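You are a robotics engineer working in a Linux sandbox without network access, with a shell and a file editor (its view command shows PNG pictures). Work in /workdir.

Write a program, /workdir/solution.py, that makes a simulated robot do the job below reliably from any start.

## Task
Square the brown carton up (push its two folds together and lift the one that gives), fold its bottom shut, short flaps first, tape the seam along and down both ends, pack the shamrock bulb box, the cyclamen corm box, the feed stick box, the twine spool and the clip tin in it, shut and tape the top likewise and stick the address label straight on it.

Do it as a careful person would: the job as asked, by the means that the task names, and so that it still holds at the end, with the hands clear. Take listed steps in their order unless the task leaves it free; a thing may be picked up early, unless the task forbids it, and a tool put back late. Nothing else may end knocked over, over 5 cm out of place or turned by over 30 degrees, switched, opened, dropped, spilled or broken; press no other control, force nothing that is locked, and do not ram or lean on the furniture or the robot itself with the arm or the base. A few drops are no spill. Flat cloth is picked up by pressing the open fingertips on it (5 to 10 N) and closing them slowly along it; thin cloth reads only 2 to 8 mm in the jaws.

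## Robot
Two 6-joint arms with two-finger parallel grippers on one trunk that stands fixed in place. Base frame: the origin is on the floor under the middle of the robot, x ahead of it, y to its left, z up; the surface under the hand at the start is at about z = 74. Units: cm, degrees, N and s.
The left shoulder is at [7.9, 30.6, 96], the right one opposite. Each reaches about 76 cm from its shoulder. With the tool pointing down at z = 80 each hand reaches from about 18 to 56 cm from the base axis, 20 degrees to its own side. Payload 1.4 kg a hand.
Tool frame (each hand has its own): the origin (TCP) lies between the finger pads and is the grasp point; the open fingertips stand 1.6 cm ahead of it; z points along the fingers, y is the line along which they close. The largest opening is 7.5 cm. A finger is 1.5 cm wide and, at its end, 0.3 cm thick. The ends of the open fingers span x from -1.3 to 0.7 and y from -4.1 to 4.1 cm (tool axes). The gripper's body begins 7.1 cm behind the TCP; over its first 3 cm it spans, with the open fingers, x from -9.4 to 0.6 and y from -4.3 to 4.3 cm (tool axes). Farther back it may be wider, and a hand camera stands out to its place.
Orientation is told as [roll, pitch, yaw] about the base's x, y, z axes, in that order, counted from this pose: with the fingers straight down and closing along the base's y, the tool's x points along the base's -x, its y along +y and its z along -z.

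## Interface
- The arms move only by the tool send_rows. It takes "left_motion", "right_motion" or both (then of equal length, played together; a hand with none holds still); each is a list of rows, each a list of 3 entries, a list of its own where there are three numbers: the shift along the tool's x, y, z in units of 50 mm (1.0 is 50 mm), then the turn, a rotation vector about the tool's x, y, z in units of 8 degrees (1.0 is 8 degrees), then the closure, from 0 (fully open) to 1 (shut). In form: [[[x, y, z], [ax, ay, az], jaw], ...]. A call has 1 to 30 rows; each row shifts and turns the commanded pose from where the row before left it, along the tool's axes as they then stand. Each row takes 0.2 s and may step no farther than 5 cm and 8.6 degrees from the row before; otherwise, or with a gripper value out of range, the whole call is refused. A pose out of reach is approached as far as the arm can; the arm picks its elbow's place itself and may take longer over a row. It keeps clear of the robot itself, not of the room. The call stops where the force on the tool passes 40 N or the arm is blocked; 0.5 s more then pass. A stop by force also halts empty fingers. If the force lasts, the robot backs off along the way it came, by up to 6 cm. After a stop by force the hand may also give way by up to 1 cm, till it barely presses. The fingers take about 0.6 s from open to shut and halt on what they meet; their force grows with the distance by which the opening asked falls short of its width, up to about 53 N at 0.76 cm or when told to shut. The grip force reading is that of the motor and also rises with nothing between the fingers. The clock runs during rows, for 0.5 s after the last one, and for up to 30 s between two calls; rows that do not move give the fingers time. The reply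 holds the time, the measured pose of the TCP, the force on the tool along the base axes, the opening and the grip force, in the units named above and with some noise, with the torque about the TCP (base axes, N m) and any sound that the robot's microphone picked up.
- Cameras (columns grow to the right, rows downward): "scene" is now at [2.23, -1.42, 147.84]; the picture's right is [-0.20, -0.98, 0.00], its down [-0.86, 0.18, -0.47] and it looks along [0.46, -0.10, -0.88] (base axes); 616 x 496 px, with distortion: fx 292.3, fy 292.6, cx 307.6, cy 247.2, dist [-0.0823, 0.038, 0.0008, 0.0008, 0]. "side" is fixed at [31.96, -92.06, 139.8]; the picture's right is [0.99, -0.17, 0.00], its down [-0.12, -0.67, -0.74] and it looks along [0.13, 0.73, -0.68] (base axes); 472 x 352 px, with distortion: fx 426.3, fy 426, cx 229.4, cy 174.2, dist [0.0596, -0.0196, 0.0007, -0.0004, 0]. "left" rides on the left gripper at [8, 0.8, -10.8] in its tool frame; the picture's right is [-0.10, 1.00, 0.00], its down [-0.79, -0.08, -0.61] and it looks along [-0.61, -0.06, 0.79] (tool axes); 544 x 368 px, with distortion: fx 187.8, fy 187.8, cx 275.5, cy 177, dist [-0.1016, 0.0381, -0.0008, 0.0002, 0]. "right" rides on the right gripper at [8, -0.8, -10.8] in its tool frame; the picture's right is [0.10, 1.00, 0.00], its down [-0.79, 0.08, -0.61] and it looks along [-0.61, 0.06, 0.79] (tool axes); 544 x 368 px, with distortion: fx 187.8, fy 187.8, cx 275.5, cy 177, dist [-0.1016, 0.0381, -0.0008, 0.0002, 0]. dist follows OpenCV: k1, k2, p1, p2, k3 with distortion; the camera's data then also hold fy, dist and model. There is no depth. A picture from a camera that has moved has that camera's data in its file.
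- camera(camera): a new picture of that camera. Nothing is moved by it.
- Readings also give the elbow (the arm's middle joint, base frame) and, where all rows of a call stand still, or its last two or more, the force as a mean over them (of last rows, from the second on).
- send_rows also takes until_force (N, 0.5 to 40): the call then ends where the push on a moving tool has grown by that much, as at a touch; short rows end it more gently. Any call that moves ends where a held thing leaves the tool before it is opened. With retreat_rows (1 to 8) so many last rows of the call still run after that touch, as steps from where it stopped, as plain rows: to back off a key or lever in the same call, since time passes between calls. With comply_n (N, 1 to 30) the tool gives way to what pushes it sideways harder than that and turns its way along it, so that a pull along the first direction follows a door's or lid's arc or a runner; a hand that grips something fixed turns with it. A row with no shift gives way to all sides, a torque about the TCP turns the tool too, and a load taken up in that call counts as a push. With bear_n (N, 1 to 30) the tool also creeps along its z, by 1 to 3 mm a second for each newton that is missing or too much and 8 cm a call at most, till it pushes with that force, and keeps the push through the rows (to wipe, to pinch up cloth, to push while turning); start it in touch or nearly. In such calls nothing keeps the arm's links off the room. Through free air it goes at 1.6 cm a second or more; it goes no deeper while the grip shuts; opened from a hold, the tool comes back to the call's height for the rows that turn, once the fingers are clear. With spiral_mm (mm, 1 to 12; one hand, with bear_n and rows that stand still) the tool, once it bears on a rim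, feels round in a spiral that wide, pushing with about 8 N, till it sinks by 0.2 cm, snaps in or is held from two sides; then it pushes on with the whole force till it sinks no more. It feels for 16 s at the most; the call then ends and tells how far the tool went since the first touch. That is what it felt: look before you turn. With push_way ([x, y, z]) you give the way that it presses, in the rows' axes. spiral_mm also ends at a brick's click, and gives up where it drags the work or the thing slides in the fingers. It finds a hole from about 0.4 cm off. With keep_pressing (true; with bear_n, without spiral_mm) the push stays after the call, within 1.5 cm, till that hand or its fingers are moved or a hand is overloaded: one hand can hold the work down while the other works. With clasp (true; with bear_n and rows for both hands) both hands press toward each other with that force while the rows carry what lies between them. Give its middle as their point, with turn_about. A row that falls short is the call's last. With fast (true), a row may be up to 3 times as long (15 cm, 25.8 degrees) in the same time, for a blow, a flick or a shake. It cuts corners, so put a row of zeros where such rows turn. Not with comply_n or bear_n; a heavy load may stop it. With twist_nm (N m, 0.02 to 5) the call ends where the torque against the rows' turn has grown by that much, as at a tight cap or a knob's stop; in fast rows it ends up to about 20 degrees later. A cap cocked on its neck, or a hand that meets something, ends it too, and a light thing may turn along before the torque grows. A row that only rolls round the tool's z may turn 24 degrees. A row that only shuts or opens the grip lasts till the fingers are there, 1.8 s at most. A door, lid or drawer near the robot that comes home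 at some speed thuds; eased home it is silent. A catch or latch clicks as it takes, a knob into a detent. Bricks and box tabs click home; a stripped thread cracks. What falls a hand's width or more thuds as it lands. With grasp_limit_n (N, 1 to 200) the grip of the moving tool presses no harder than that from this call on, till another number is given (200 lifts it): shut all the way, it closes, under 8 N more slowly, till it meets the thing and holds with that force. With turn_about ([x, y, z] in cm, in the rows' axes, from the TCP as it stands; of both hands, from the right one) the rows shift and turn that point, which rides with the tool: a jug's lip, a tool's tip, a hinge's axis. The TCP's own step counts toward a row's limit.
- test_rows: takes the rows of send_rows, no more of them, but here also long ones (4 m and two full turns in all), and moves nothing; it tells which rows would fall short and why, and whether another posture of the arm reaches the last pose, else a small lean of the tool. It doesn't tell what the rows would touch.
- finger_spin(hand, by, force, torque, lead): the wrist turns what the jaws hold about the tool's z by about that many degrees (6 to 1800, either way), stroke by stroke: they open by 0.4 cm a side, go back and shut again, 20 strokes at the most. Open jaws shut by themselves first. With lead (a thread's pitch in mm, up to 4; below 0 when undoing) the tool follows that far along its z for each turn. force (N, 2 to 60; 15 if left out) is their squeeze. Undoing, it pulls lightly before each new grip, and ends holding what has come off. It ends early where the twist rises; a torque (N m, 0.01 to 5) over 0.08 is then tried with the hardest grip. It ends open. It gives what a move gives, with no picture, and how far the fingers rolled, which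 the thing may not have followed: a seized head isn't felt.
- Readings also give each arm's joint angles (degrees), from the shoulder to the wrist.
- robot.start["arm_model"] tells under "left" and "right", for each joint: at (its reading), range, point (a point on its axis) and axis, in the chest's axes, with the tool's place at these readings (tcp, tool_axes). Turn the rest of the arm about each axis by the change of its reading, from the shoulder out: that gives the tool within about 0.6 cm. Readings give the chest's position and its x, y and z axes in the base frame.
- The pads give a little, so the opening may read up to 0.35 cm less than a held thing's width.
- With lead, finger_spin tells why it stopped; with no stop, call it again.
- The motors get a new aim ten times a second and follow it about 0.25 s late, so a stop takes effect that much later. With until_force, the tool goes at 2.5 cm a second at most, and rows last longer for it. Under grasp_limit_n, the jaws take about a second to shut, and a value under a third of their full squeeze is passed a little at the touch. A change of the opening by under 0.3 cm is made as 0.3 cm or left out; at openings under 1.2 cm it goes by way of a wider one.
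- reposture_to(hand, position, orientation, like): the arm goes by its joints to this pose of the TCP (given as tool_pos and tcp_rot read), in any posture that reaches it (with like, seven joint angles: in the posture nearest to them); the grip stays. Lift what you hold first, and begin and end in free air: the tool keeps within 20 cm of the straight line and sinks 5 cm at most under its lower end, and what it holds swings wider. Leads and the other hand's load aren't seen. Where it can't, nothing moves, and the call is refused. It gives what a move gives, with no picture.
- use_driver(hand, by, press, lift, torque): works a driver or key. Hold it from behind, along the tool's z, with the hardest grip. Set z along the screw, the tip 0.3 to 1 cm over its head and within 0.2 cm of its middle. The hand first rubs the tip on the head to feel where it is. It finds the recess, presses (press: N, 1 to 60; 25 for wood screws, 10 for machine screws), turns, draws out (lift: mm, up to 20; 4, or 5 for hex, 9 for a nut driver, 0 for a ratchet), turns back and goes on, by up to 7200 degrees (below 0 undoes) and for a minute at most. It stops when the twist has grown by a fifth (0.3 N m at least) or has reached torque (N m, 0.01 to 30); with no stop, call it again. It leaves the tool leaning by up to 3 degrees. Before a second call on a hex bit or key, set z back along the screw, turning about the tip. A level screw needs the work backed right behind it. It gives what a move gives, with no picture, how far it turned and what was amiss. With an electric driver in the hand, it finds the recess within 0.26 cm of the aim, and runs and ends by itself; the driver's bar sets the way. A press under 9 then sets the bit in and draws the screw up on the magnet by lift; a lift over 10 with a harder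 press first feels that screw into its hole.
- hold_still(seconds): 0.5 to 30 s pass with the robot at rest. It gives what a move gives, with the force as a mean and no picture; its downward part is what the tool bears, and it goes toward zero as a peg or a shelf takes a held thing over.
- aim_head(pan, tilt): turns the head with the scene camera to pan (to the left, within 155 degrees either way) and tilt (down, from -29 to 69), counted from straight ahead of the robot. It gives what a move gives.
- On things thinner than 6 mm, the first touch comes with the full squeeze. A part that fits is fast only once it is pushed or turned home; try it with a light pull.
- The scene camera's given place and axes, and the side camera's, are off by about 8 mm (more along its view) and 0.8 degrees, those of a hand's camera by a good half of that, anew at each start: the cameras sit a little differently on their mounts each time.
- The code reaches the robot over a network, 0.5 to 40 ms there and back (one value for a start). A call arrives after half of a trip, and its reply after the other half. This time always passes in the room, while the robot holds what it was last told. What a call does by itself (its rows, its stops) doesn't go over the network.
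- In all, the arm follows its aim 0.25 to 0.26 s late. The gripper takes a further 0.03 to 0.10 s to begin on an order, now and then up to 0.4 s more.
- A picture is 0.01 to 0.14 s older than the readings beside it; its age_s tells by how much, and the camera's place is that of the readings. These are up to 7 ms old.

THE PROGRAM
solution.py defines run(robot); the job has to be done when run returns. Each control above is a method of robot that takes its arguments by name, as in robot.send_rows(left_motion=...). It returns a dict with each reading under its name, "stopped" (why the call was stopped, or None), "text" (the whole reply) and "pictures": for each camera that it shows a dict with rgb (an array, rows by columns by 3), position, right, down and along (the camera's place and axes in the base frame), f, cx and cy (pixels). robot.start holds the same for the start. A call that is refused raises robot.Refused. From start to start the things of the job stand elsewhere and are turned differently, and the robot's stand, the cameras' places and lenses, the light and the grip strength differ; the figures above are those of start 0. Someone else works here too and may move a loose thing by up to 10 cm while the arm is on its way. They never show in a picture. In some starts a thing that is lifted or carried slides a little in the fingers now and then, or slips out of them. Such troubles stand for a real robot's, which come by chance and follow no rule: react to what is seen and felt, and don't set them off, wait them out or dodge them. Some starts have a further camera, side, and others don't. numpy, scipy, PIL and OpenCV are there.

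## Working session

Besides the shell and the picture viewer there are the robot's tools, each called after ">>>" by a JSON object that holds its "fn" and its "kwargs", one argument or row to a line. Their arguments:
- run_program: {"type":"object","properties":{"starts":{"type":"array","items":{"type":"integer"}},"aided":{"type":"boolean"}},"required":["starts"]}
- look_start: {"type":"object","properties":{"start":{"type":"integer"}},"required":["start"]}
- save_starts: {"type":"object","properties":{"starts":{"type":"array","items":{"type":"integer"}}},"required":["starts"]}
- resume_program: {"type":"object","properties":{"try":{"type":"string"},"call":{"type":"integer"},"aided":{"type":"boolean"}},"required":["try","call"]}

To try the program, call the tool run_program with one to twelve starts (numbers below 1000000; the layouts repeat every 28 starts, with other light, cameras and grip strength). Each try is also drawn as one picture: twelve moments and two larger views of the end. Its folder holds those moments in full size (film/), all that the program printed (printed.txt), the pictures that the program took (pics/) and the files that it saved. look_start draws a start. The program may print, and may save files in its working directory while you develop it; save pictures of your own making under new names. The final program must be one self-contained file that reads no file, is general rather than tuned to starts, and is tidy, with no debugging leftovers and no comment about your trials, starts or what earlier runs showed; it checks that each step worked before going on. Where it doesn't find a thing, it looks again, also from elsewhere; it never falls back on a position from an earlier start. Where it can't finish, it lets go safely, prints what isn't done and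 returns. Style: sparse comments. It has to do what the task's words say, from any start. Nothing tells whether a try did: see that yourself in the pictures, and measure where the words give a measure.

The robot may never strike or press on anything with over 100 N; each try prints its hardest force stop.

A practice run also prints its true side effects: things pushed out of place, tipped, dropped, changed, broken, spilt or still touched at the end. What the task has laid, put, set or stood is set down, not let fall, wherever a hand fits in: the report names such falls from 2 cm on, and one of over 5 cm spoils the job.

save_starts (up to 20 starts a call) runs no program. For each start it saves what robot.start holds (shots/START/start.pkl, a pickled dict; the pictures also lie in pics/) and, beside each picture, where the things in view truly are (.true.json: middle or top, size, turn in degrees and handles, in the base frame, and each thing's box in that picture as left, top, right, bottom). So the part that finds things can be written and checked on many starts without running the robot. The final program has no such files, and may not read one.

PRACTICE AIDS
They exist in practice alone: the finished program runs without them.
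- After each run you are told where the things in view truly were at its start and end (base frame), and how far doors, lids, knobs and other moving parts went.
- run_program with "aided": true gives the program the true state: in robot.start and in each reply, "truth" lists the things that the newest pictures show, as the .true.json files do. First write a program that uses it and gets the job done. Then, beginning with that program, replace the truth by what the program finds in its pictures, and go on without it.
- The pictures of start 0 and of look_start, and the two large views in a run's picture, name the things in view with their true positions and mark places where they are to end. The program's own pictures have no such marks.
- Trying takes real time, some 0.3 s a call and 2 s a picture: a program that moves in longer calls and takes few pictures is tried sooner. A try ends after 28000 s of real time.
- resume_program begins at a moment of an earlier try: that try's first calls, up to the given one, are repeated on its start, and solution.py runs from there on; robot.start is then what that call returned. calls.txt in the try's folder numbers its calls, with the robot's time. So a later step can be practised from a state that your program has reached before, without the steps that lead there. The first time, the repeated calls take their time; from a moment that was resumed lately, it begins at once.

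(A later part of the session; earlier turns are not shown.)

```bash
cd /workdir && cat src/c_shape.py src/d_plan.py src/e_things.py
```

```text
def edge_points(corners, closed=False, step=1.0):
    corners = np.array(list(corners) + [corners[0]] * closed, float)
    return np.vstack([np.linspace(a, b, int(np.linalg.norm(b - a) / step) + 2) for a, b in zip(corners, corners[1:])])


@lru_cache(64)
def hand_points(opening):
    """Points on the fingers, and on the rest of the hand, in the tool's frame."""
    fingers, body = [], []
    for side in (-1, 1):
        for inner in (0, 1):
            outline = [(0.7, 2.8, -6), (0.7, 2.8, -4.7), (0.7, 0.3, 1.6), (-0.6, 0.3, 1.6), (-3, 1.2, -1.2), (-6.5, 2.4, -4), (-9.4, 2.8, -5.3)]
            fingers.append(edge_points([(x, side * (opening / 2 + y * (1 - inner)), z) for x, y, z in outline], True))
    for z in (-6, -8.4):
        body.append(edge_points([(0.6, 4.5, z), (-9.4, 4.5, z), (-9.4, -4.5, z), (0.6, -4.5, z)], True, 1.5))
    ring = np.radians(np.arange(0, 360, 45))
    for z in (-10.5, -13, -16, -19):
        body.append(np.column_stack([2.9 * np.cos(ring) - HAND_SIDE, 2.9 * np.sin(ring), z + 0 * ring]))
    body.append(edge_points([(-1.5, 0, -12.2), (8, 0, -12.2)]))
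    for y in (-1.9, 1.9):
        body.append([(7.3, y, -12), (8.9, y, -10.4), (10.5, y, -12), (8.9, y, -13.6)])
    return np.vstack(fingers), np.vstack(body)


def arm_balls(hand, q):
    """Middles and radii of balls that cover the arm from the elbow to the wrist."""
    points, axes = chain(hand, q)[:2]
    middles = np.vstack([np.linspace(points[1], points[2], 5), np.linspace(points[2], points[3], 7)[1:], points[4], points[4] + axes[4] * 4.5])
    return middles, vec(4.5, 4.5, 4.5, 4.5, 5, 4, 3.5, 3.5, 3.5, 3.5, 4, 3.3, 3.3)


class Box:
    def __init__(self, middle, axes, size, name=""):
        self.middle, self.axes, self.half, self.name = np.array(middle, float), axes, np.array(size, float) / 2, name

    def distance(self, points):
        d = np.abs((points - self.middle) @ self.axes) - self.half
        return np.linalg.norm(np.maximum(d, 0), axis=-1) + np.minimum(d.max(-1), 0)

    def corners(self):
        signs = np.array([(i, j, k) for i in (-1, 1) for j in (-1, 1) for k in (-1, 1)])
        return self.middle + (signs * self.half) @ self.axes.T


TIP = vec(0, 0, 1.6)
PLATFORM = Box((0, 0, 76), np.eye(3), (32, 100, 20))
MAST = Box((0, 0, 115), np.eye(3), (12, 12, 70))
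LOWEST = vec(-115, -80, 27, -80, -79, -109)
HIGHEST = vec(115, 108, 166, 80, 79, 109)


class Room:
    """What the arms have to keep clear of, and free paths among it."""

    def __init__(self, rig):
        self.rig = rig
        self.boxes = {}
        self.held = {h: np.zeros((0, 3)) for h in HANDS}
        self.rng = np.random.default_rng(0)

    def checker(self, hand, opening, skip=(), extra=(), other=None):
        """A function that gives, for true joint angles, the arm's points and their gaps."""
        name = HANDS[hand == "left"]
        own = np.vstack([*hand_points(opening), self.held[hand]])
        boxes = [b for key, b in self.boxes.items() if not key.startswith(tuple(skip))] + [PLATFORM, MAST, *extra]
        axes = np.hstack([b.axes for b in boxes])
        middles = np.hstack([b.middle @ b.axes for b in boxes])
        halves = np.hstack([b.half for b in boxes])
        balls, radii = shoulder(hand) - np.outer([2, 8], Z), vec(5, 5)
        if other is not False:
            p, R, jaw = (other or self.rig.goal[name])[:3]
            arm, thick = arm_balls(name, self.rig.arms[name].joints(p, R))
            rest = np.vstack([*hand_points(7.5 * (1 - jaw)), self.held[name]])[::3] @ R.T + p
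            balls, radii = np.vstack([balls, arm, rest]), np.r_[radii, thick + 1.5, np.full(len(rest), 1.5)]
        shift = self.rig.arms[hand].errors[6:9]

        def gaps(q):
            p, R = chain(hand, q)[2:]
            arm, thick = arm_balls(hand, q)
            points = np.vstack([arm[5:], own @ R.T + p]) + shift
            thick = np.r_[thick[5:], np.zeros(len(own))]
            d = (np.abs(points @ axes - middles) - halves).reshape(len(points), -1, 3)
            d = np.sqrt((np.maximum(d, 0) ** 2).sum(-1)) + np.minimum(d.max(-1), 0)
            return points, np.minimum(d.min(1), (cdist(points, balls) - radii).min(1)) - thick
        return gaps

    def gap(self, hand, p, R, opening=7.5, **more):
        return self.checker(hand, opening, **more)(self.rig.arms[hand].joints(p, R))[1].min()

    def ease(self, hand, tip, R, point=TIP, opening=0.0, stiff=(1, 1, 1), near=None, wanted=2.0, slope=0.3, **more):
        """Turns the hand about its working point, as little as reach and clearance ask. Gives p, R and a cost."""
        gaps, arm = self.checker(hand, opening, **more), self.rig.arms[hand]
        ends = point + np.outer([-0.5, 0.5], Y) * opening

        def faults(v):
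            axes = R @ from_rotvec(v)
            p = tip - axes @ point
            q, spare = solve_arm(hand, p - arm.errors[6:9], axes)[:2]
            points, d = gaps(q)
            away = cdist(points, ends @ axes.T + p).min(1)
            short = np.maximum(np.minimum(wanted, slope * (away - 2.5)) - d, 0) * (away > 1.5)
            asked = q - arm.errors[:6]
            limits = np.maximum(np.r_[LOWEST + 7 - asked, asked - HIGHEST + 7, 8 - spare], 0)
            smooth = 0 * v if near is None else rotvec(near.T @ axes) * 0.06
            return np.r_[v * stiff * 0.05, smooth, limits * 0.5, 2.5 * short.max(), 0.5 * np.linalg.norm(short)]

        first = np.zeros(3) if near is None else rotvec(R.T @ near) * (np.array(stiff) < 5)
        fit = least_squares(lambda u: faults(u - 1000), first + 1000, diff_step=3e-4, x_scale=10, max_nfev=15, ftol=3e-3)
        R = R @ from_rotvec(fit.x - 1000)
        return tip - R @ point, R, fit.cost

    def stroke(self, hand, tips, choices, scenes=None, others=None, after=None, **more):
        """Poses along a working point's path, from the best of several nominal orientations (one, or one a step)."""
        best = (np.inf, None)
        for choice in choices:
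            poses, cost, near = [], 0, after
            for i, tip in enumerate(tips):
                here = dict(more, **({"extra": scenes[i]} if scenes else {}), **({"other": others[i]} if others else {}))
                p, near, part = self.ease(hand, tip, choice if np.ndim(choice) == 2 else choice[i], near=near, **here)
                poses.append((p, near))
                cost += part / len(tips)
                if cost > best[0]:
                    break
            else:
                best = (cost, poses)
        self.cost = best[0]
        return best[1]

    def path(self, hand, q0, q1, gap, wanted):
        zero = self.rig.arms[hand].errors[:6]
        low, high = np.minimum(LOWEST + zero, np.minimum(q0, q1)), np.maximum(HIGHEST + zero, np.maximum(q0, q1))
        weight = vec(1, 1, 0.8, 0.45, 0.35, 0.3)
        ends = [(q, min(wanted, gap(q)) - 0.25) for q in (q0, q1)]

        def length(a, b):
            return np.linalg.norm((a - b) * weight, axis=-1)

        def free(a, b):
            count = int(length(a, b) / 1.5) + 2
            for i in self.rng.permutation(count):
                q = a + (b - a) * i / (count - 1)
                if gap(q) < min([wanted] + [g + 0.15 * length(q, e) for e, g in ends]):
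                    return False
            return True

        route = [q0, q1] if free(q0, q1) else None
        trees = [[[q0]], [[q1]]]
        for attempt in range(3000):
            if route:
                break
            tree, other = trees[attempt % 2], trees[1 - attempt % 2]
            target = np.clip(q0 + (q1 - q0) * self.rng.random(6) + self.rng.normal(size=6) * (8 + attempt / 25) / weight, low, high)
            near = min(tree, key=lambda branch: length(branch[-1], target))
            target = near[-1] + (target - near[-1]) * min(1, self.rng.uniform(4, 30) / length(near[-1], target))
            if free(near[-1], target):
                tree.append(near + [target])
                near = min(other, key=lambda branch: length(branch[-1], target))
                if free(target, near[-1]):
                    route = (tree[-1] + near[::-1])[::1 - 2 * (attempt % 2)]
        if not route:
            raise Failed(f"no free way for the {hand} arm")
        for _ in range(40 if len(route) > 2 else 0):
            if len(route) > 2:
                i, j = np.sort(self.rng.choice(len(route) - 1, 2, replace=False))
                a, b = (route[k] + (route[k + 1] - route[k]) * self.rng.random() for k in (i, j))
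                if free(a, b):
                    route = route[:i + 1] + [a, b] + route[j + 1:]
        along = np.r_[0, np.cumsum([max(length(a, b), np.abs(a - b).max() * 0.5) + 1e-9 for a, b in zip(route, route[1:])])]
        stations = np.linspace(0, along[-1], int(along[-1] / 3) + 2)[1:]
        return np.column_stack([np.interp(stations, along, column) for column in np.array(route).T])

    def travel(self, hand, p, R, jaw=None, wanted=3.0, **more):
        rig, arm = self.rig, self.rig.arms[hand]
        jaw = rig.goal[hand][2] if jaw is None else jaw
        if arm.reach(p, R) < 4.2:
            raise Failed(f"the {hand} arm does not reach {np.round(p)}")
        gaps = self.checker(hand, max(rig.opening(hand), 7.5 * (1 - jaw)), **more)
        route = self.path(hand, arm.joints(*rig.goal[hand][:2]), arm.joints(p, R), lambda q: gaps(q)[1].min(), wanted)
        poses = [chain(hand, q)[2:] for q in route]
        if not rig.follow({hand: [(at + arm.errors[6:9], axes, jaw, NO_PUSH) for at, axes in poses]}, step=4.8, spin=8.3):
            raise Failed(f"the {hand} arm was stopped on its way: {rig.last['stopped']}")


TABLE = 74.0
LONG, WIDE, CARD, FLAP = 24.35, 17.35, 0.35, 8.6
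RIM = (5.1, 4.7)


class Carton:
    """Axes: along the seam, across it, and from bottom to top. Walls 0 and 2 are the long ones; end 0 is the bottom."""

    def __init__(self, middle, axes, shear=90.0, flaps=None):
        self.middle, self.axes, self.shear = np.array(middle, float), axes, shear
        self.flaps = np.zeros((2, 4)) if flaps is None else np.array(flaps, float)

    def but(self, **changes):
        return Carton(**dict(vars(self), **changes))

    def wall(self, i):
        """Middle, direction, outward normal and length."""
        a, b, h = self.axes.T
        side, sign = a * cos(self.shear) - b * sin(self.shear), 1 if i < 2 else -1
        if i % 2:
            return self.middle + sign * a * LONG / 2, side, sign * cross(h, side), WIDE
        return self.middle - sign * side * WIDE / 2, a, sign * b, LONG

    def flap(self, end, i, angle=None):
        """Hinge middle, hinge direction, direction toward the free edge and outward normal."""
        middle, along, out, _ = self.wall(i)
        up, angle = self.axes[:, 2] * (2 * end - 1), self.flaps[end, i] if angle is None else angle
        return middle + up * RIM[i % 2], along, up * cos(angle) - out * sin(angle), out * cos(angle) + up * sin(angle)

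    def panels(self, without=()):
        boxes = []
        for i in range(4):
            middle, along, out, length = self.wall(i)
            boxes.append(Box(middle, np.column_stack([along, self.axes[:, 2], out]), (length + CARD, 2 * RIM[i % 2], CARD)))
            for end in (0, 1):
                if (end, i) not in without:
                    hinge, along, way, out = self.flap(end, i)
                    boxes.append(Box(hinge + way * FLAP / 2, np.column_stack([along, way, out]), (length - CARD, FLAP, CARD)))
        return boxes

    def corners(self):
        return np.vstack([b.corners() for b in self.panels()])

    def on_table(self, lift=0.0):
        return self.but(middle=self.middle + Z * (TABLE + lift - self.corners()[:, 2].min()))

    def folded(self, angles):
        flaps = self.flaps.copy()
        flaps[self.upper, list(angles)] = list(angles.values())
        return self.but(flaps=flaps)

    def frame(self):
        """Level directions to the right along the seam and away from the robot, and the middle of the shut upper face."""
        ex = unit(self.axes[:, 0] * vec(1, 1, 0))
        return ex, cross(Z, ex), self.middle + Z * (RIM[0] + CARD / 2)

    def sides(self):
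        """The near and the far long wall."""
        return (0, 2) if self.axes[:, 1] @ self.frame()[1] < 0 else (2, 0)

    @property
    def upper(self):
        return int(self.axes[2, 2] > 0)


def lying_carton(foot, ex, shear):
    """foot: the middle of the wall that lies on the table."""
    middle = vec(*foot[:2], TABLE + CARD / 2) + (ex * cos(shear) + Z * sin(shear)) * WIDE / 2
    return Carton(middle, np.column_stack([ex, -Z, cross(Z, ex)]), shear)
```

```bash
cd /workdir && cat src/g_square.py src/h_fold.py src/i_tape.py
```

```text
def pressed(poses, jaw, forces, point=TIP):
    forces = np.broadcast_to(forces, (len(poses), 3))
    return [(p, R, jaw, (force, point)) for (p, R), force in zip(poses, forces)]


def spun(z, x, angles=(0, -50, 50, -100, 100)):
    return [aim(z, turn(z, a) @ x) for a in angles]


class Hands:
    def __init__(self, rig, room):
        self.rig, self.room = rig, room

    def must(self, paths, **options):
        if not self.rig.follow(paths, **options):
            raise Failed(f"a move was cut short: {self.rig.last['stopped'] or 'out of reach'}")

    def square(self, flat, shift):
        """Pushes the folds together, lifts the right one and folds the tube well past square, so that it stays open."""
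        rig, room = self.rig, self.room
        ex, ey = flat.axes[:, 0], flat.axes[:, 2]
        foot = flat.wall(0)[0] * vec(1, 1, 0) + Z * TABLE
        line = foot - ey * 3

        def way(angle):
            return ex * cos(angle) + Z * sin(angle)

        # angle, share of the shift, push along the wall and across it, the right hand's lean
        steps = [(2.4, 0, 17, 0, 10), (9, 0, 17, 2, 10), (15, 0, 15, 3.5, 10), (26, 0, 12, 3.5, 10), (36, 0, 9, 3, 10),
                 (47, 0.1, 8, 3, 7), (60, 0.5, 7, 3, 0), (75, 1, 8, 3, -10), (90, 1, 10, 3, -23),
                 (105, 1, 10, 2.5, -35), (120, 1, 7, 2.5, -42), (138, 1, 4, 2.5, -46)]
        scenes = [lying_carton(foot + ex * shift * s[1], ex, s[0]).panels() for s in steps]
        tips = [line + ex * (12.1 + shift * s) + way(a) * 17.2 + Z * 0.6 for a, s, *_ in steps]
        axes = [aim(-way(90 - s[4]) + ey * 0.15, -ey) for s in steps]
        flank = vec(0, -0.8 * np.sign(axes[0][:, 1] @ ex), 0.4)
        right = room.stroke("right", tips, [axes], scenes, point=flank, stiff=(6, 0.7, 6), other=False)
        report(room,'right',right)
        right = pressed(right, 1, [way(a + 90) * across - way(a) * along for a, _, along, across, _ in steps], flank)
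        tips = [line + ex * (shift * s - 12.6) + Z * (0.6 * (a > 40) + 0.1) for a, s, *_ in steps[:9]]
        leans = [(turn(Z, a) @ ex, sign) for a, sign in ((0, 1), (0, -1), (25, -1), (50, -1), (65, -1))]
        choices = [aim(d * sin(33) - Z * cos(33), cross(Z, d) * sign) for d, sign in leans]
        left = room.stroke("left", tips[:3], choices, scenes, stiff=(20, 20, 20), wanted=1.5, other=False)
        report(room,'left',left)
        left += room.stroke("left", tips[3:], [left[-1][1]], scenes[3:], after=left[-1][1], other=False)
        report(room,'left',left)
        left = pressed(left, 1, [(ex * cos(a) - Z * 0.35) * n if a < 40 else ex * 6 for a, _, n, *_ in steps[:9]])

        for hand, path, out in (("left", left, -ex), ("right", right, ex)):
            room.travel(hand, path[0][0] + out * 1.5 + Z * 9, *path[0][1:3], extra=scenes[0])
        self.must({"left": [(left[0][0] - ex * 1.3 + Z,), (left[0][0] - ex * 1.3, None, None, (-Z * 3, TIP))],
                   "right": [(right[0][0] + ex * 1.5 + Z,), (right[0][0] + ex * 1.5, None, None, (-Z, TIP))]}, step=1.5)
        self.must({"left": [(*left[0][:3], (ex * 5 - Z * 4, TIP))], "right": [(*right[0][:3], (-ex * 3 - Z, flank))]}, step=0.3)
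        show(rig,'touch')
        self.must({"left": [(None, None, None, (ex * n - Z * 6, TIP)) for n in (7, 9, 12, 15, 17)],
                   "right": [(None, None, None, (-ex * n, flank)) for n in (6, 9, 12, 15, 17)]})
        self.must({"left": left[1:5], "right": right[1:5]}, step=0.6)
        show(rig,'36'); rig.look('scene'); c=true_carton(flat)
        if c.shear<15: raise Failed('plank')
        self.must({"left": left[5:], "right": right[5:9]}, step=0.7)
        show(rig,'90'); rig.look('scene'); c=true_carton(c)
        p, R = left[-1][:2]
        self.must({"left": [(p - ex * 2 + Z, R, 1, NO_PUSH), (p - ex * 5 + Z * 10,), (p - ex * 18 + Z * 18 - ey * 6,)]})
        self.must({"right": right[9:]}, step=0.6)
        rig.wait(2)
        show(rig,'over',['right']); rig.look('scene'); true_carton(c)
        p, R = right[8][:2]
        self.must({"right": right[10:7:-1] + [(p, R, 1, NO_PUSH)]}, step=0.8)
        self.must({"right": [(p + way(30) * 5,), (p + way(30) * 9 + Z * 3,)]}, step=0.6)
        return lying_carton(foot + ex * shift, ex, 88)

    def clasp_poses(self, states, spot):
        """Two left fingertips and the shut right ones on the end walls, at the same spot of each."""
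        room = self.room
        scenes = [c.panels() for c in states]
        tips = {h: [c.middle + c.axes @ vec(side * (LONG + CARD) / 2, *spot) for c in states] for h, side in zip(HANDS, (-1, 1))}
        choices = [[aim(c.axes[:, 0], c.axes[:, 2] * sign) for c in states] for sign in (1, -1)]
        left = room.stroke("left", tips["left"], choices, scenes, opening=7.5, stiff=(30, 0.4, 30), other=False)
        report(room,'left',left)
        cost = room.cost
        ex = states[0].axes[:, 0]
        right = room.stroke("right", tips["right"], spun(cross(Z, ex) * 0.7 - ex - Z * 0.5, -Z), scenes, stiff=(0.6, 0.6, 0.3), other=False)
        report(room,'right',right)
        return left, right, cost + room.cost

    def tip_over(self, carton, place, ex, degrees, spot, force=8.0):
        """Lifts the carton between both hands, turns it about its seam and sets it down at the place."""
        rig, room = self.rig, self.room
        carton = carton.but(shear=90.0).on_table()
        yaw = np.degrees(np.arctan2(cross(carton.axes[:, 0], ex)[2], carton.axes[:, 0] @ ex))
        states = [carton]
        for s in np.linspace(0, 1, 7):
            axes = turn(Z, yaw * s) @ carton.axes @ turn(X, degrees * s)
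            states.append(carton.but(middle=carton.middle + (vec(*place[:2], 0) - carton.middle) * s, axes=axes).on_table(2.0))
        states.append(states[-1].on_table(-0.2))
        left, right, _ = self.clasp_poses(states, spot)
        ways = np.array([c.axes[:, 0] for c in states])
        paths = {"left": pressed(left, 0, ways * force), "right": pressed(right, 1, -ways * force)}
        out = {"left": -1, "right": 1}
        for h in HANDS:
            room.travel(h, paths[h][0][0] + ways[0] * out[h] * 4, *paths[h][0][1:3], wanted=2.5, extra=carton.panels())
        self.must({h: [paths[h][0][:3]] for h in HANDS}, step=0.7)
        self.must({h: [(None, None, None, (paths[h][0][3][0] * k / 5, TIP)) for k in range(1, 6)] for h in HANDS})
        show(rig,'clasp'); rig.look('scene'); true_carton(states[0])
        self.must({h: paths[h][1:5] for h in HANDS}, step=1.0, spin=4)
        show(rig,'half'); rig.look('scene'); true_carton(states[4])
        self.must({h: paths[h][5:-1] for h in HANDS}, step=1.0, spin=4)
        show(rig,'turned'); rig.look('scene'); true_carton(states[-2])
        self.must({h: paths[h][-1:] for h in HANDS}, step=0.5)
        self.must({h: [(None, None, None, (paths[h][-1][3][0] * k / 4, TIP)) for k in (3, 2, 1, 0)] for h in HANDS})
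        self.must({h: [(paths[h][-1][0] + ways[-1] * out[h] * 4,)] for h in HANDS}, step=0.8)
        return states[-1].on_table()


HEEL = vec(-5, 0, -1.85)


class Folder(Hands):
    def flap_stroke(self, hand, carton, i, angles, choices, force, radius=6.7, shift=0.0, **more):
        tips, scenes, forces = [], [], []
        for a in angles:
            hinge, _, way, out = carton.flap(carton.upper, i, a)
            tips.append(hinge + way * radius + out * 0.4 + carton.axes[:, 0] * shift)
            scenes.append(carton.folded({i: a}).panels())
            forces.append(-out * force)
        poses = self.room.stroke(hand, tips, choices, scenes, **more)
        report(self.room,hand,poses,f'flap{i}')
        return pressed(poses, 1, forces)

    def approach(self, hand, pose, offset, carton, wanted=2.5):
        self.room.travel(hand, pose[0] + offset, pose[1], pose[2], wanted=wanted, extra=carton.panels())

    def fold_short(self, carton, peak):
        angles = np.linspace(0, peak, 10)
        paths = {}
        for hand, i in zip(HANDS, (3, 1)):
            out = carton.wall(i)[2]
            axes = [aim(-out * sin(lean) - Z * cos(lean), out) for lean in np.interp(angles, (0, 135), (55, 12))]
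            paths[hand] = self.flap_stroke(hand, carton, i, angles, [axes], 3.0, other=False)
            self.approach(hand, paths[hand][0], out * 3, carton)
        self.must(paths, step=0.8)
        self.must({h: [p[:3] + (NO_PUSH,) for p in path[:1:-1]] for h, path in paths.items()}, step=1.2)
        return carton.folded({1: peak * 0.55, 3: peak * 0.55})

    def pinch_poses(self, carton, i, angles, **more):
        """The left hand on the left edge of a long flap, rolling with it."""
        ex = carton.frame()[0]
        flaps = [carton.flap(carton.upper, i, a) for a in angles]
        tips = [hinge + way * 7 - ex * 10.8 for hinge, _, way, _ in flaps]
        choices = [[aim(ex * cos(dip) - way * sin(dip), -way) for _, _, way, _ in flaps] for dip in (10, 25, 0)]
        scenes = [carton.panels(without=[(carton.upper, i)])] * len(angles)
        poses = self.room.stroke("left", tips, choices, scenes, point=np.zeros(3), opening=0.4, stiff=(40, 4, 40), **more)
        report(self.room,'left',poses,f'pinch{i}')
        return pressed(poses, 1, -Z * 2)

    def take_flap(self, carton, pose):
        p, R = pose[:2]
        self.approach("left", (p, R, 0.4), -R[:, 2] * 6, carton, 2)
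        self.must({"left": [(p,)]}, step=1)
        self.must({"left": [(p, R, 1)]})
        show(self.rig,'pinch',['left'])

    def leave_flap(self, path):
        p, R = path[3][:2]
        self.must({"left": [q[:3] + (NO_PUSH,) for q in path[:2:-1]]}, step=1, spin=5)
        self.must({"left": [(p, R, 0.6)]})
        self.must({"left": [(p - R[:, 2] * 6,)]}, step=1)

    def fold_long(self, carton):
        rig = self.rig
        ex, ey, top = carton.frame()
        near, far = carton.sides()
        flat = carton.folded({1: 90, 3: 90})
        R = aim(-ex * sin(37) - Z * cos(37), Z)
        bar = (top + ey * 2.2 - Z * 0.8 - R @ HEEL, R, 1, (-Z * 4, HEEL))
        above = self.room.ease("right", top + ey * 2.5 + Z * 10 + ex * 4, R, HEEL, other=False, extra=flat.panels())[:2] + (1, NO_PUSH)
        angles = (0, 14, 28, 42, 55, 66, 76)
        path = self.pinch_poses(flat, near, angles, other=False)
        self.take_flap(carton, path[0])
        self.approach("right", above, 0, carton, 2)
        self.must({"right": [(bar[0] + Z * 4, R), bar]}, step=0.8)
        self.must({"left": path[:4]}, step=0.7, spin=4)
        show(rig,'45'); rig.look('scene'); true_carton(carton)
        self.must({"right": [(bar[0] + Z, R, 1, NO_PUSH), (bar[0] + Z * 4,), above, (above[0] + ex * 8 - ey * 4,)]}, step=1.2)
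        self.must({"left": path[4:]}, step=0.7, spin=4)
        show(rig,'76',['left']); rig.look('scene'); true_carton(carton)
        self.leave_flap(path)
        rig.look('scene'); carton=true_carton(carton)
        path = self.pinch_poses(carton, far, angles)
        self.take_flap(carton, path[0])
        self.must({"left": path}, step=0.7, spin=4)
        show(rig,'76',['left']); rig.look('scene'); true_carton(carton)
        self.leave_flap(path)
        return carton.folded({near: 41, far: 41})

    def press_long(self, carton):
        """Creases both long flaps flat with a fingertip each."""
        ex, ey, _ = carton.frame()
        near, far = carton.sides()
        angles = (22, 38, 52, 66, 80, 93)
        shut = carton.folded({near: 60, far: 60})
        right = self.flap_stroke("right", shut, far, angles, spun(-ex * 0.7 - Z, -ey), 4, 6.3, 1, stiff=(0.6, 0.6, 0.4), other=False)
        left = self.flap_stroke("left", shut, near, angles, spun(ex * 1.2 + ey * 0.4 - Z, -Z), 4, 6.3, -1, stiff=(0.6, 0.6, 0.4), others=right)
        paths = {"left": left, "right": right}
        for hand, out in zip(HANDS, (-ey, ey)):
            self.approach(hand, paths[hand][0], out + Z, carton, 2)
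        self.must({h: [p[0][:3]] + p[1:] for h, p in paths.items()}, step=0.6)
        show(self.rig,'flat'); self.rig.look('scene'); true_carton(carton)
        self.must({h: [q[:3] + (NO_PUSH,) for q in p[:0:-1]] + [(p[1][0] + Z * 2,)] for h, p in paths.items()}, step=1.2)
        return carton.folded({near: 47, far: 47})


ROLLER, ROLLER_RADIUS, GUN_WEIGHT = vec(14.15, -5.05, 0), 1.2, 4.2
GUN_POINTS = np.array([(3.9 + 5.25 * cos(a), 1 + 5.25 * sin(a), z) for z in (-2.9, 2.9) for a in range(0, 360, 30)]
                      + [p for z in (-2.9, 2.9) for p in ((15.3, -5, z), (14.15, -6.2, z), (13.2, -2.4, z), (-15.3, -1.65, z / 2))])
CARRY_GRIP = (vec(-6.4, -1.65, 0.1), rpy(0, -45, 0))
WORK_GRIP = (vec(-6.4, -1.65, -0.3), turn(Y, -15) @ rpy(0, 0, 180))


def gripping(gun, grip):
    return gun[0] + gun[1] @ grip[0], gun[1] @ grip[1]


def gun_at(roller, way, tilt):
    """The gun upright on its roller, rolling along a level way; a negative tilt leans the handle ahead."""
    axes = aim(cross(Z, way), way * sin(tilt) - Z * cos(tilt))
    return roller - axes @ ROLLER, axes


class Taper(Folder):
    def take_gun(self, gun, grip):
        rig, room = self.rig, self.room
        p, R = gripping(gun, grip)
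        room.boxes["gun"] = Box(gun[0] + gun[1] @ vec(6, 0, 0), gun[1], (19, 12.5, 5.8))
        room.travel("right", p + Z * 8 - R[:, 2] * 2, R, 0.25, extra=self.carton.panels())
        self.must({"right": [(p,)]}, step=1.5)
        self.must({"right": [(p, R, 1)]})
        del room.boxes["gun"]
        room.held["right"] = (GUN_POINTS - grip[0]) @ grip[1]
        rig.arms["right"].loads["gun"] = (-Z * GUN_WEIGHT, (vec(1, -0.5, 0) - grip[0]) @ grip[1])
        self.must({"right": [(p + Z * 5,)]}, step=1)

    def lay_gun(self, gun, grip):
        rig, room = self.rig, self.room
        p, R = gripping(gun, grip)
        room.travel("right", p + Z * 4, R, extra=self.carton.panels())
        self.must({"right": [(p,)]}, step=1)
        del rig.arms["right"].loads["gun"]
        self.must({"right": [(p,), ()]})
        self.must({"right": [(p, R, 0.25)]})
        self.must({"right": [(p + Z * 8,)]}, step=2)
        room.held["right"] = np.zeros((0, 3))
        room.boxes["gun"] = Box(gun[0] + gun[1] @ vec(6, 0, 0), gun[1], (19, 12.5, 5.8))

    def hold_seam(self, carton, s, force):
        ex, ey, top = carton.frame()
        near, far = carton.sides()
        angles = (40, 55, 70, 90)
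        tips = [top + ex * s + Z * (4.75 / np.tan(np.radians(a)) + 0.2) for a in angles]
        scenes = [carton.folded({near: a, far: a}).panels() for a in angles]
        choices = [aim(ex * sin(a) - Z * cos(a), -Z) for a in (40, 25)] + [aim(ex * sin(45) - Z * cos(45), Z)]
        poses = self.room.stroke("left", tips, choices, scenes, opening=7.5, stiff=(20, 0.5, 20), other=False)
        report(self.room,'left',poses,'hold')
        path = pressed(poses, 0, np.outer((0, 3, 6, force), -Z))
        self.approach("left", path[0], Z * 3, carton, 2)
        self.must({"left": path + [()]}, step=0.6)
        return path
```

```bash
cd /workdir && cat tools/dbg.py tools/mk.sh tools/dry.py tools/last.sh tools/sc.sh tools/zoom.py; for f in pre1 e19 e20 e21; do echo "## $f"; cat exp/$f.py; done
```

```text
# ---- debugging helpers (development only)
import time as _time
np.set_printoptions(precision=2, suppress=True, linewidth=200)
_SKIP = ("_tool_pos","_tcp_rot","_ft_force","_torque","_opening","_gripper_force","_joint angles","_elbow","chest ","head pan","clock","joints allow","mean force","stops so far")
def extra(r):
    return " | ".join(l for l in r["text"].split("\n") if not any(s in l for s in _SKIP))
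def show(rig, tag, hands=HANDS):
    r = rig.last
    for h in hands:
        p, R = rig.pose(h)
        print(f"#{Proxy.me.n} {tag} {h[0]} p{p.round(1)} e{(p-rig.goal[h][0]).round(1)} rpy{to_rpy(R).round(0)} er{rotvec(R@rig.goal[h][1].T).round(1)} F{rig.force(h).round(1)} m{margin(h,*rig.reading(h)):.0f} o{rig.opening(h)}")
    e = extra(r)
    if e or r["stopped"]: print("     >>", r["stopped"], e[:400])
def truth(rig, key="carton", full=False):
    out=[]
    for t in Proxy.me.newest.get("truth", []):
        if key in t["name"]:
            n=t["name"].replace("brown carton","C")
            if full: print("   ", t)
            elif "now" in t: out.append(f"{n.replace(' bottom flap','-B').replace(' top flap','-T')}={t['now']:.0f}")
            else: out.append(f"{n}@{t.get('centre',t.get('top'))} y{t.get('yaw')} t{t.get('tilt')}")
    if out: print("     T:", "; ".join(out))
import builtins as _b
_log = open("log.txt", "w")
def print(*a, **k):
    _b.print(*a, **k, file=_log); _log.flush()
import pickle as _pk, traceback as _tb
class Proxy:
    """Records replies; on a resume, hands the recorded ones back first."""
    def __init__(self, robot, source=None, upto=0):
        self.robot, self.n, self.old, self.upto = robot, 0, [], upto
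        self.out = open("rec.pkl", "wb"); self.source=source
        if source:
            with open(source + "/rec.pkl", "rb") as f:
                for _ in range(upto + 1): self.old.append(_pk.load(f))
            self.Refused = robot.Refused if robot else Exception
            self.start = self.unpack(self.old[0][2]); _pk.dump(self.old[0], self.out)
        else:
            self.Refused = robot.Refused
            self.start = robot.start; _pk.dump(("start", {}, self.pack(robot.start)), self.out)
        Proxy.me = self; self.newest = self.start
    def pack(self, r):
        r = dict(r); r["pictures"] = {k: dict(v, rgb=cv2.imencode(".png", np.ascontiguousarray(v["rgb"]))[1]) for k, v in r.get("pictures", {}).items()}
        return r
    def unpack(self, r):
        r = dict(r); r["pictures"] = {k: dict(v, rgb=cv2.imdecode(v["rgb"], 1)) for k, v in r["pictures"].items()}
        return r
    def __getattr__(self, name):
        def call(**k):
            if self.n < self.upto:
                self.n += 1
                rec = self.old[self.n]
                if rec[0] != name: raise RuntimeError(f"replay differs at {self.n}: {rec[0]} vs {name}")
                for key in k:
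                    if key.endswith("motion"):
                        a, b = ([r[0] + r[1] + [r[2]] for r in d.get(key, [])] for d in (k, rec[1]))
                        if np.shape(a) != np.shape(b) or np.abs(np.sum(a, 0) - np.sum(b, 0)).max() > 0.03: print("!! replay rows differ at", self.n)
                _pk.dump(rec, self.out)
                if self.n == self.upto: print("======== live from", self.n)
                self.newest = self.unpack(rec[2]); return self.newest
            if self.robot is None: raise SystemExit("end of record")
            r = getattr(self.robot, name)(**k)
            self.n += 1
            _pk.dump((name, k, self.pack(r)), self.out); self.out.flush()
            self.newest = r
            return r
        return call

def devcal(rig,start):
    for h in HANDS: rig.arms[h].errors=np.array(DEVCAL[f"{start}{h}"]); rig.sync(h)
def T(name):
    for t in Proxy.me.newest.get("truth", []):
        if t["name"]==name: return t

CAM_AT=vec(8,0,-10.8); CAM_WAY=unit(vec(-.2,0,.98))
def observe(room,hand,eye,target):
    best=None
    for a in range(0,360,10):
        d=unit(target-eye); C=aim(d,turn(d,a)@np.cross(d,Z+vec(.01,0,0))); R=C@aim(CAM_WAY,X).T; p=eye-R@CAM_AT
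        m=min(room.rig.arms[hand].reach(p,R),25,room.gap(hand,p,R)*4)
        if best is None or m>best[0]: best=(m,p,R)
    print('observe',best[0]); room.travel(hand,*best[1:])
def room4(rig):
    room=Room(rig)
    room.boxes['table']=Box((65,-15,70),np.eye(3),(70,120,8))
    room.boxes['feeder']=Box((61,14,77.8),np.eye(3),(15,12,7.6))
    room.boxes['poster']=Box((80,-20,90),np.eye(3),(16,50,34))
    room.boxes['items']=Box((53,27,76),np.eye(3),(38,32,4))
    return room
def report(room,hand,poses,tag=''):
    print(tag,hand,f'cost {room.cost:.1f} margins',[round(room.rig.arms[hand].reach(p,R)) for p,R in poses],'z',poses[0][1][:,2],poses[-1][1][:,2],'x',poses[0][1][:,0],poses[-1][1][:,0])
def poses_of(poses,jaw=None,pushes=None,point=vec(0,0,1.6)):
    return [(p,R,jaw,None if pushes is None else (pushes[i],point)) for i,(p,R) in enumerate(poses)]
def true_carton(guess):
    obs=[];a=guess.shear;fl=guess.flaps.copy();W=('front','right','back','left')
    for t in Proxy.me.newest.get("truth", []):
        w=t['name'].split()
        if t['name']=='brown carton': obs.append((None,0,t['centre']))
        elif 'carton' in w and w[-1]=='wall':
            obs.append((None,W.index(w[2]),t['centre'])); a=180-t['now'] if w[2]=='back' else t['now']
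        elif 'carton' in w and w[-1]=='flap':
            e=int(w[3]=='top'); fl[e,W.index(w[2])]=t['now']; obs.append((e,W.index(w[2]),t['pivot']))
    def make(x): return Carton(guess.middle+x[:3],from_rotvec(x[3:6])@guess.axes,a,fl)
    def f(x):
        c=make(x); return np.r_[np.concatenate([(c.wall(i)[0] if e is None else c.flap(e,i)[0])-p for e,i,p in obs]),x*.002]
    r=least_squares(f,np.zeros(6)); c=make(r.x)
    print(f"     carton {c.middle.round(1)} moved{r.x[:3].round(1)} turned{r.x[3:].round(0)} shear {a:.0f} flaps {fl.round().astype(int).tolist()} ({len(obs)} parts, res {np.abs(r.fun).max():.1f})")
    return c

TABLES={0:(30,-95),4:(30,-75),12:(35,-90)}
def room_true(rig,start):
    room=Room(rig); x,y=TABLES[start]; tr={t['name']:t for t in rig.robot.start['truth']}
    room.boxes['table']=Box((x+35,y+60,70),np.eye(3),(70,120,8))
    room.boxes['poster']=Box((x+50,y+55,90),np.eye(3),(16,60,34))
    for k,t in tr.items():
        if k.endswith(('box','spool','tin')): room.boxes['item '+k]=Box(t['centre'],turn(Z,t['yaw']),t['size'])
    t=tr['address label']; A=turn(Z,t['yaw']); room.boxes['feeder']=Box(vec(*t['centre'][:2],77.8)+A[:,1]*2,A,(12,15,7.6))
    return room

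def checkpoint(rig,room,**more):
    _pk.dump(dict(n=Proxy.me.n,goal=rig.goal,cmd=rig.cmd,errors={h:rig.arms[h].errors for h in HANDS},loads={h:rig.arms[h].loads for h in HANDS},head=rig.head_error,held=room.held,
        boxes={k:(b.middle,b.axes,b.half*2) for k,b in room.boxes.items()},more={k:(vars(v) if isinstance(v,Carton) else v) for k,v in more.items()}),open(f'state{Proxy.me.n}.pkl','wb'))
    print('checkpoint',Proxy.me.n)
def restore(robot):
    """Skips the recorded calls and takes the state saved at that call."""
    px=Proxy.me; d=_pk.load(open(f'{px.source}/state{px.upto}.pkl','rb')); rig=Rig(robot)
    for rec in px.old[1:]:
        _pk.dump(rec,px.out)
        if rec[0]!='camera': rig.last=px.unpack(rec[2])
    px.n=px.upto; px.newest=px.unpack(px.old[-1][2]); print("======== live from",px.n)
    rig.goal,rig.cmd,rig.head_error=d['goal'],d['cmd'],d['head']; room=Room(rig); room.held=d['held']
    for h in HANDS: rig.arms[h].errors,rig.arms[h].loads=d['errors'][h],d['loads'][h]
    room.boxes={k:Box(*v) for k,v in d['boxes'].items()}
    return rig,room,{k:(Carton(**v) if isinstance(v,dict) and 'shear' in v else v) for k,v in d['more'].items()}

def observe_any(room,hand,eyes,target,extra=()):
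    best=None
    for eye in eyes:
      for tilt in (vec(-.2,0,.98),vec(.1,0,1),vec(-.2,.4,.9),vec(-.2,-.4,.9)):
        for a in range(0,360,20):
            d=unit(target-eye); C=aim(d,turn(d,a)@np.cross(d,Z+vec(.01,0,0))); R=C@aim(tilt,X).T; p=eye-R@CAM_AT
            m=min(room.rig.arms[hand].reach(p,R),20)
            if m>6: m=min(m,room.gap(hand,p,R,0,extra=extra)*4)
            if best is None or m>best[0]+.5: best=(m,p,R,eye)
    print('observe',best[0],best[3]); room.travel(hand,*best[1:3],jaw=1,extra=extra)
#!/bin/bash
# usage: mk.sh experiment.py [run_dir call]  -> solution.py = src/* + dbg + experiment (+ replay)
cd /workdir
cat src/*.py tools/devcal.py tools/dbg.py $1 > solution.py
SRC=None; N=0
if [ -n "$2" ]; then SRC="'$(ls -d /workdir/runs/$2*)'"; N=$3; fi
cat >> solution.py <<X

_run = run
def run(robot):
    try: _run(Proxy(robot, $SRC, $N))
    except Exception: print(_tb.format_exc())
X
python3 -m py_compile solution.py
"""Runs solution.py with an ideal fake robot (no physics) to catch planning errors."""
import sys,os,runpy,pickle,numpy as np,time
os.makedirs('/tmp/dry',exist_ok=True); os.chdir('/tmp/dry')
G=runpy.run_path('/workdir/solution.py'); g=G['run'].__globals__; g['DRY']=True
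class Fake:
    Refused=RuntimeError
    def __init__(s,start): s.start=start; s.pose=None
    def state(s):
        rig=g['Rig'].me
        r=dict(rig.last); r.update(stopped=None,text='',pictures=s.start['pictures']); return r
    def send_rows(s,**k):
        r=s.state(); rig=g['Rig'].me
        for h in g['HANDS']:
            if h+'_motion' in k:
                p,R=s.at.get(h) or rig.cmd[h]; p=p.copy(); low=99
                for d,w,j in k[h+'_motion']:
                    p=p+R@np.array(d)*5; R=R@g['from_rotvec'](np.array(w)*8); low=min(low,g['margin'](h,p,R))
                if low<4: g['print'](f'!! {h} margin {low:.0f} at',p.round(1),g['solve_arm'](h,p,R)[0].round())
                s.at[h]=(p,R); r[h+'_tool_pos']=p; r[h+'_tcp_rot']=g['to_rpy'](R); r[h+'_opening']=max(7.5*(1-j),s.hold.get(h,0))
        return r
    at={}; hold={}
    def camera(s,camera): return dict(pictures=s.start['pictures'],truth=[],text='')
    def hold_still(s,seconds): return s.state()
    def aim_head(s,pan,tilt): return s.state()
old=g['Rig'].__init__
def init(self,robot): old(self,robot); g['Rig'].me=self
g['Rig'].__init__=init
g['show']=lambda *a,**k:None; g['true_carton']=lambda c:c
n=sys.argv[1] if len(sys.argv)>1 else '4'
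start=pickle.load(open(f'/workdir/shots/{n}/start.pkl','rb'))
sys.path.insert(0,'/workdir/tools'); from layouts import layout
start['truth']=list(layout(n).values())
t=time.time(); G['run'](Fake(start)); print(''.join(l[:200].rstrip()+'\n' for l in open('log.txt') if not l.startswith('    ') ),f'{time.time()-t:.0f}s')
#!/bin/bash
cd /workdir; d=$(ls -d runs/* | tail -1); echo $d; awk '/======== live/{n=NR} {a[NR]=$0} END{for(i=n+1;i<=NR;i++)print a[i]}' $d/log.txt | sed 's/C [a-z]*-[BT]=-\?0\(; \|$\)//g; s/C inside@[^;]*;//; s/C back wall=[0-9]*;\?//'
#!/bin/bash
# sc.sh cols scale crop [cam] [last n]
cd /workdir; R=$(ls -d runs/* | tail -1)/pics; python3 tools/mont.py v/a.png $1 $2 crop=$3 $(ls $R/*${4:-scene}.png | grep -v /000_ | tail -${5:-99})
"""zoom.py cam x,y,z half_cm lastN cols px [run]: upright views of a 3D spot -> v/a.png"""
import sys,glob,json,numpy as np,cv2
cam,pt,half,n,cols,px=sys.argv[1],np.array(eval(sys.argv[2]),float),float(sys.argv[3]),int(sys.argv[4]),int(sys.argv[5]),int(sys.argv[6])
run=sorted(glob.glob('/workdir/runs/'+(sys.argv[7] if len(sys.argv)>7 else '')+'*'))[-1]
tiles=[]
for f in sorted(glob.glob(f'{run}/pics/*_{cam}.png'))[-n:]:
    j=json.load(open(f[:-4]+'.json')); j=j.get('camera',j) if not 'position' in j else j
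    pos=np.array(j['position']); R=np.column_stack([j['right'],j['down'],j['along']])
    d=pt-pos; d/=np.linalg.norm(d); r=np.cross(d,[0,0,1.]); r/=np.linalg.norm(r); dn=np.cross(d,r)
    u=np.linspace(-half,half,px); P=pt+u[None,:,None]*r+u[:,None,None]*dn
    K=np.array([[j['f'],0,j['cx']],[0,j.get('fy',j['f']),j['cy']],[0,0,1]])
    uv=cv2.projectPoints(((P-pos)@R).reshape(-1,3),np.zeros(3),np.zeros(3),K,np.array(j.get('dist',[0]*5),float))[0].reshape(px,px,2).astype('f4')
    t=cv2.remap(cv2.imread(f),uv,None,cv2.INTER_CUBIC); cv2.putText(t,f.split('/')[-1][:3],(2,12),0,.4,(0,255,255)); tiles.append(t)
tiles+=[0*tiles[0]]*(-len(tiles)%cols)
cv2.imwrite('/workdir/v/a.png',np.vstack([np.hstack(tiles[i:i+cols]) for i in range(0,len(tiles),cols)]))
## pre1
def heading(a): return vec(cos(a),sin(a),0)
def pre1(robot):
    rig=Rig(robot); devcal(rig,4); room=room_true(rig,4); hands=Hands(rig,room)
    room.boxes['gun']=Box((53,-48,77),turn(Z,10),(26,13,6))
    t=T('brown carton'); flat=lying_carton(t['centre'],heading(t['yaw']),2)
    rig.head(-10,52)
    c=hands.square(flat,8)
    rig.wait(2); rig.look('scene'); c=true_carton(c)
    c=hands.tip_over(c,(44,-14),heading(-82),-90,(-2.5,-1.5))
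    rig.wait(2); rig.look('scene'); c=true_carton(c)
    return rig,room,hands,c
## e19
def run(robot):
    rig,room,d=restore(robot); c=d['c']; H=Taper(rig,room)
    c=H.press_long(c); rig.look('scene'); H.carton=c=true_carton(c)
    room.travel('left',vec(30,10,103),rpy(0,-50,-50),extra=c.panels())
    H.take_gun((vec(50.4,-49.1,76.9),turn(Z,10)),CARRY_GRIP)
    G=turn(Z,-112); gun=(vec(43,-44,76.9)-G@CARRY_GRIP[0]*vec(1,1,0),G)
    H.lay_gun(gun,CARRY_GRIP); H.take_gun(gun,WORK_GRIP)
    ex,ey,top=c.frame()
    room.travel('right',*gripping(gun_at(top+ex*17-Z*5.5,-ex,12),WORK_GRIP),extra=c.panels())
    rig.look('scene'); c=true_carton(c); truth(rig,'gun',True); checkpoint(rig,room,c=c)
    H.hold_seam(c,-8,12); show(rig,'hold'); rig.look('scene'); c=true_carton(c); checkpoint(rig,room,c=c)
## e20
def run(robot):
    rig,room,d=restore(robot); c=d['c']; H=Taper(rig,room); H.carton=c
    ex,ey,top=c.frame(); PT=(ROLLER-WORK_GRIP[0])@WORK_GRIP[1]
    def go(s,z,th,F=np.zeros(3),Lf=0,step=.6):
        p,R=gripping(gun_at(top+ex*s+Z*z,-ex,th),WORK_GRIP)
        ok=rig.follow({'right':[(p,R,1,(F,PT))],'left':[(None,None,None,(-Z*14+ex*Lf,TIP))]},step=step,spin=3)
    names=set()
    def pics(tag):
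        rig.wait(.5); show(rig,tag,['right']); rig.look('side'); true_carton(c)
        p,R=rig.pose('right'); r=p+R@PT-top; print('     roller',round(r@ex,1),round(r@ey,1),round(r[2],1))
        for t in Proxy.me.newest['truth']:
            if 'tape' in t['name'] and 'gun' not in t['name']: print('    ',t)
    go(13.6,-5.5,12); go(13.5,-5.5,12,-ex*6,5); pics('press')
    go(13.5,-1.5,12,-ex*6+Z*2,5); pics('up')
    go(13.5,0,12,-ex*2+Z*2,2); go(13.3,2.2,10,Z*1,0); pics('over'); go(10.5,2.2,4,-ex*1,1); go(10,1.3,4,-ex,1); pics('on'); go(9,1.3,0,-Z*6-ex*2,2); go(6,1.3,0,-Z*6-ex*2,2); pics('top')
    go(0,1.3,0,-Z*6-ex*2,2); pics('mid')
    checkpoint(rig,room,c=c)
## e21
def run(robot):
    rig,room,d=restore(robot); c=d['c']; H=Taper(rig,room); H.carton=c
    ex,ey,top=c.frame(); PT=(ROLLER-WORK_GRIP[0])@WORK_GRIP[1]
    def go(s,z,th,F=np.zeros(3),step=.6):
        p,R=gripping(gun_at(top+ex*s+Z*z,-ex,th),WORK_GRIP)
        ok=rig.follow({'right':[(p,R,1,(F,PT))]},step=step,spin=3)
    def pics(tag):
        rig.wait(.5); show(rig,tag,['right']); rig.look('scene'); rig.look('left'); true_carton(c); truth(rig,'gun'); print('     model',gun_at(0*Z,ex,0) and (rig.pose('right')[0]-rig.pose('right')[1]@WORK_GRIP[1].T@WORK_GRIP[0]).round(1))
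        p,R=rig.pose('right'); r=p+R@PT-top; print('     roller',round(r@ex,1),round(r@ey,1),round(r[2],1))
    go(-6,1.3,-15,-Z*6); go(-10.5,1.3,-35,-Z*5); go(-11.8,1.3,-45,-Z*2)
    go(-13.5,1.6,-52); go(-14.8,.5,-56); go(-14.8,-2.2,-58); pics('corner'); checkpoint(rig,room,c=c)
    go(-13.0,-2.2,-58); pics('touch')
    go(-12.6,-6,-58); pics('down'); checkpoint(rig,room,c=c)
    go(-16,-6,-58); pics('off')
    go(-12.4,-6,-58); go(-12.6,-6,-42); pics('tilt')
    go(-13.2,-6,-28); pics('tilt')
    go(-18,-6,-28); go(-20,0,-28); pics('away')
```

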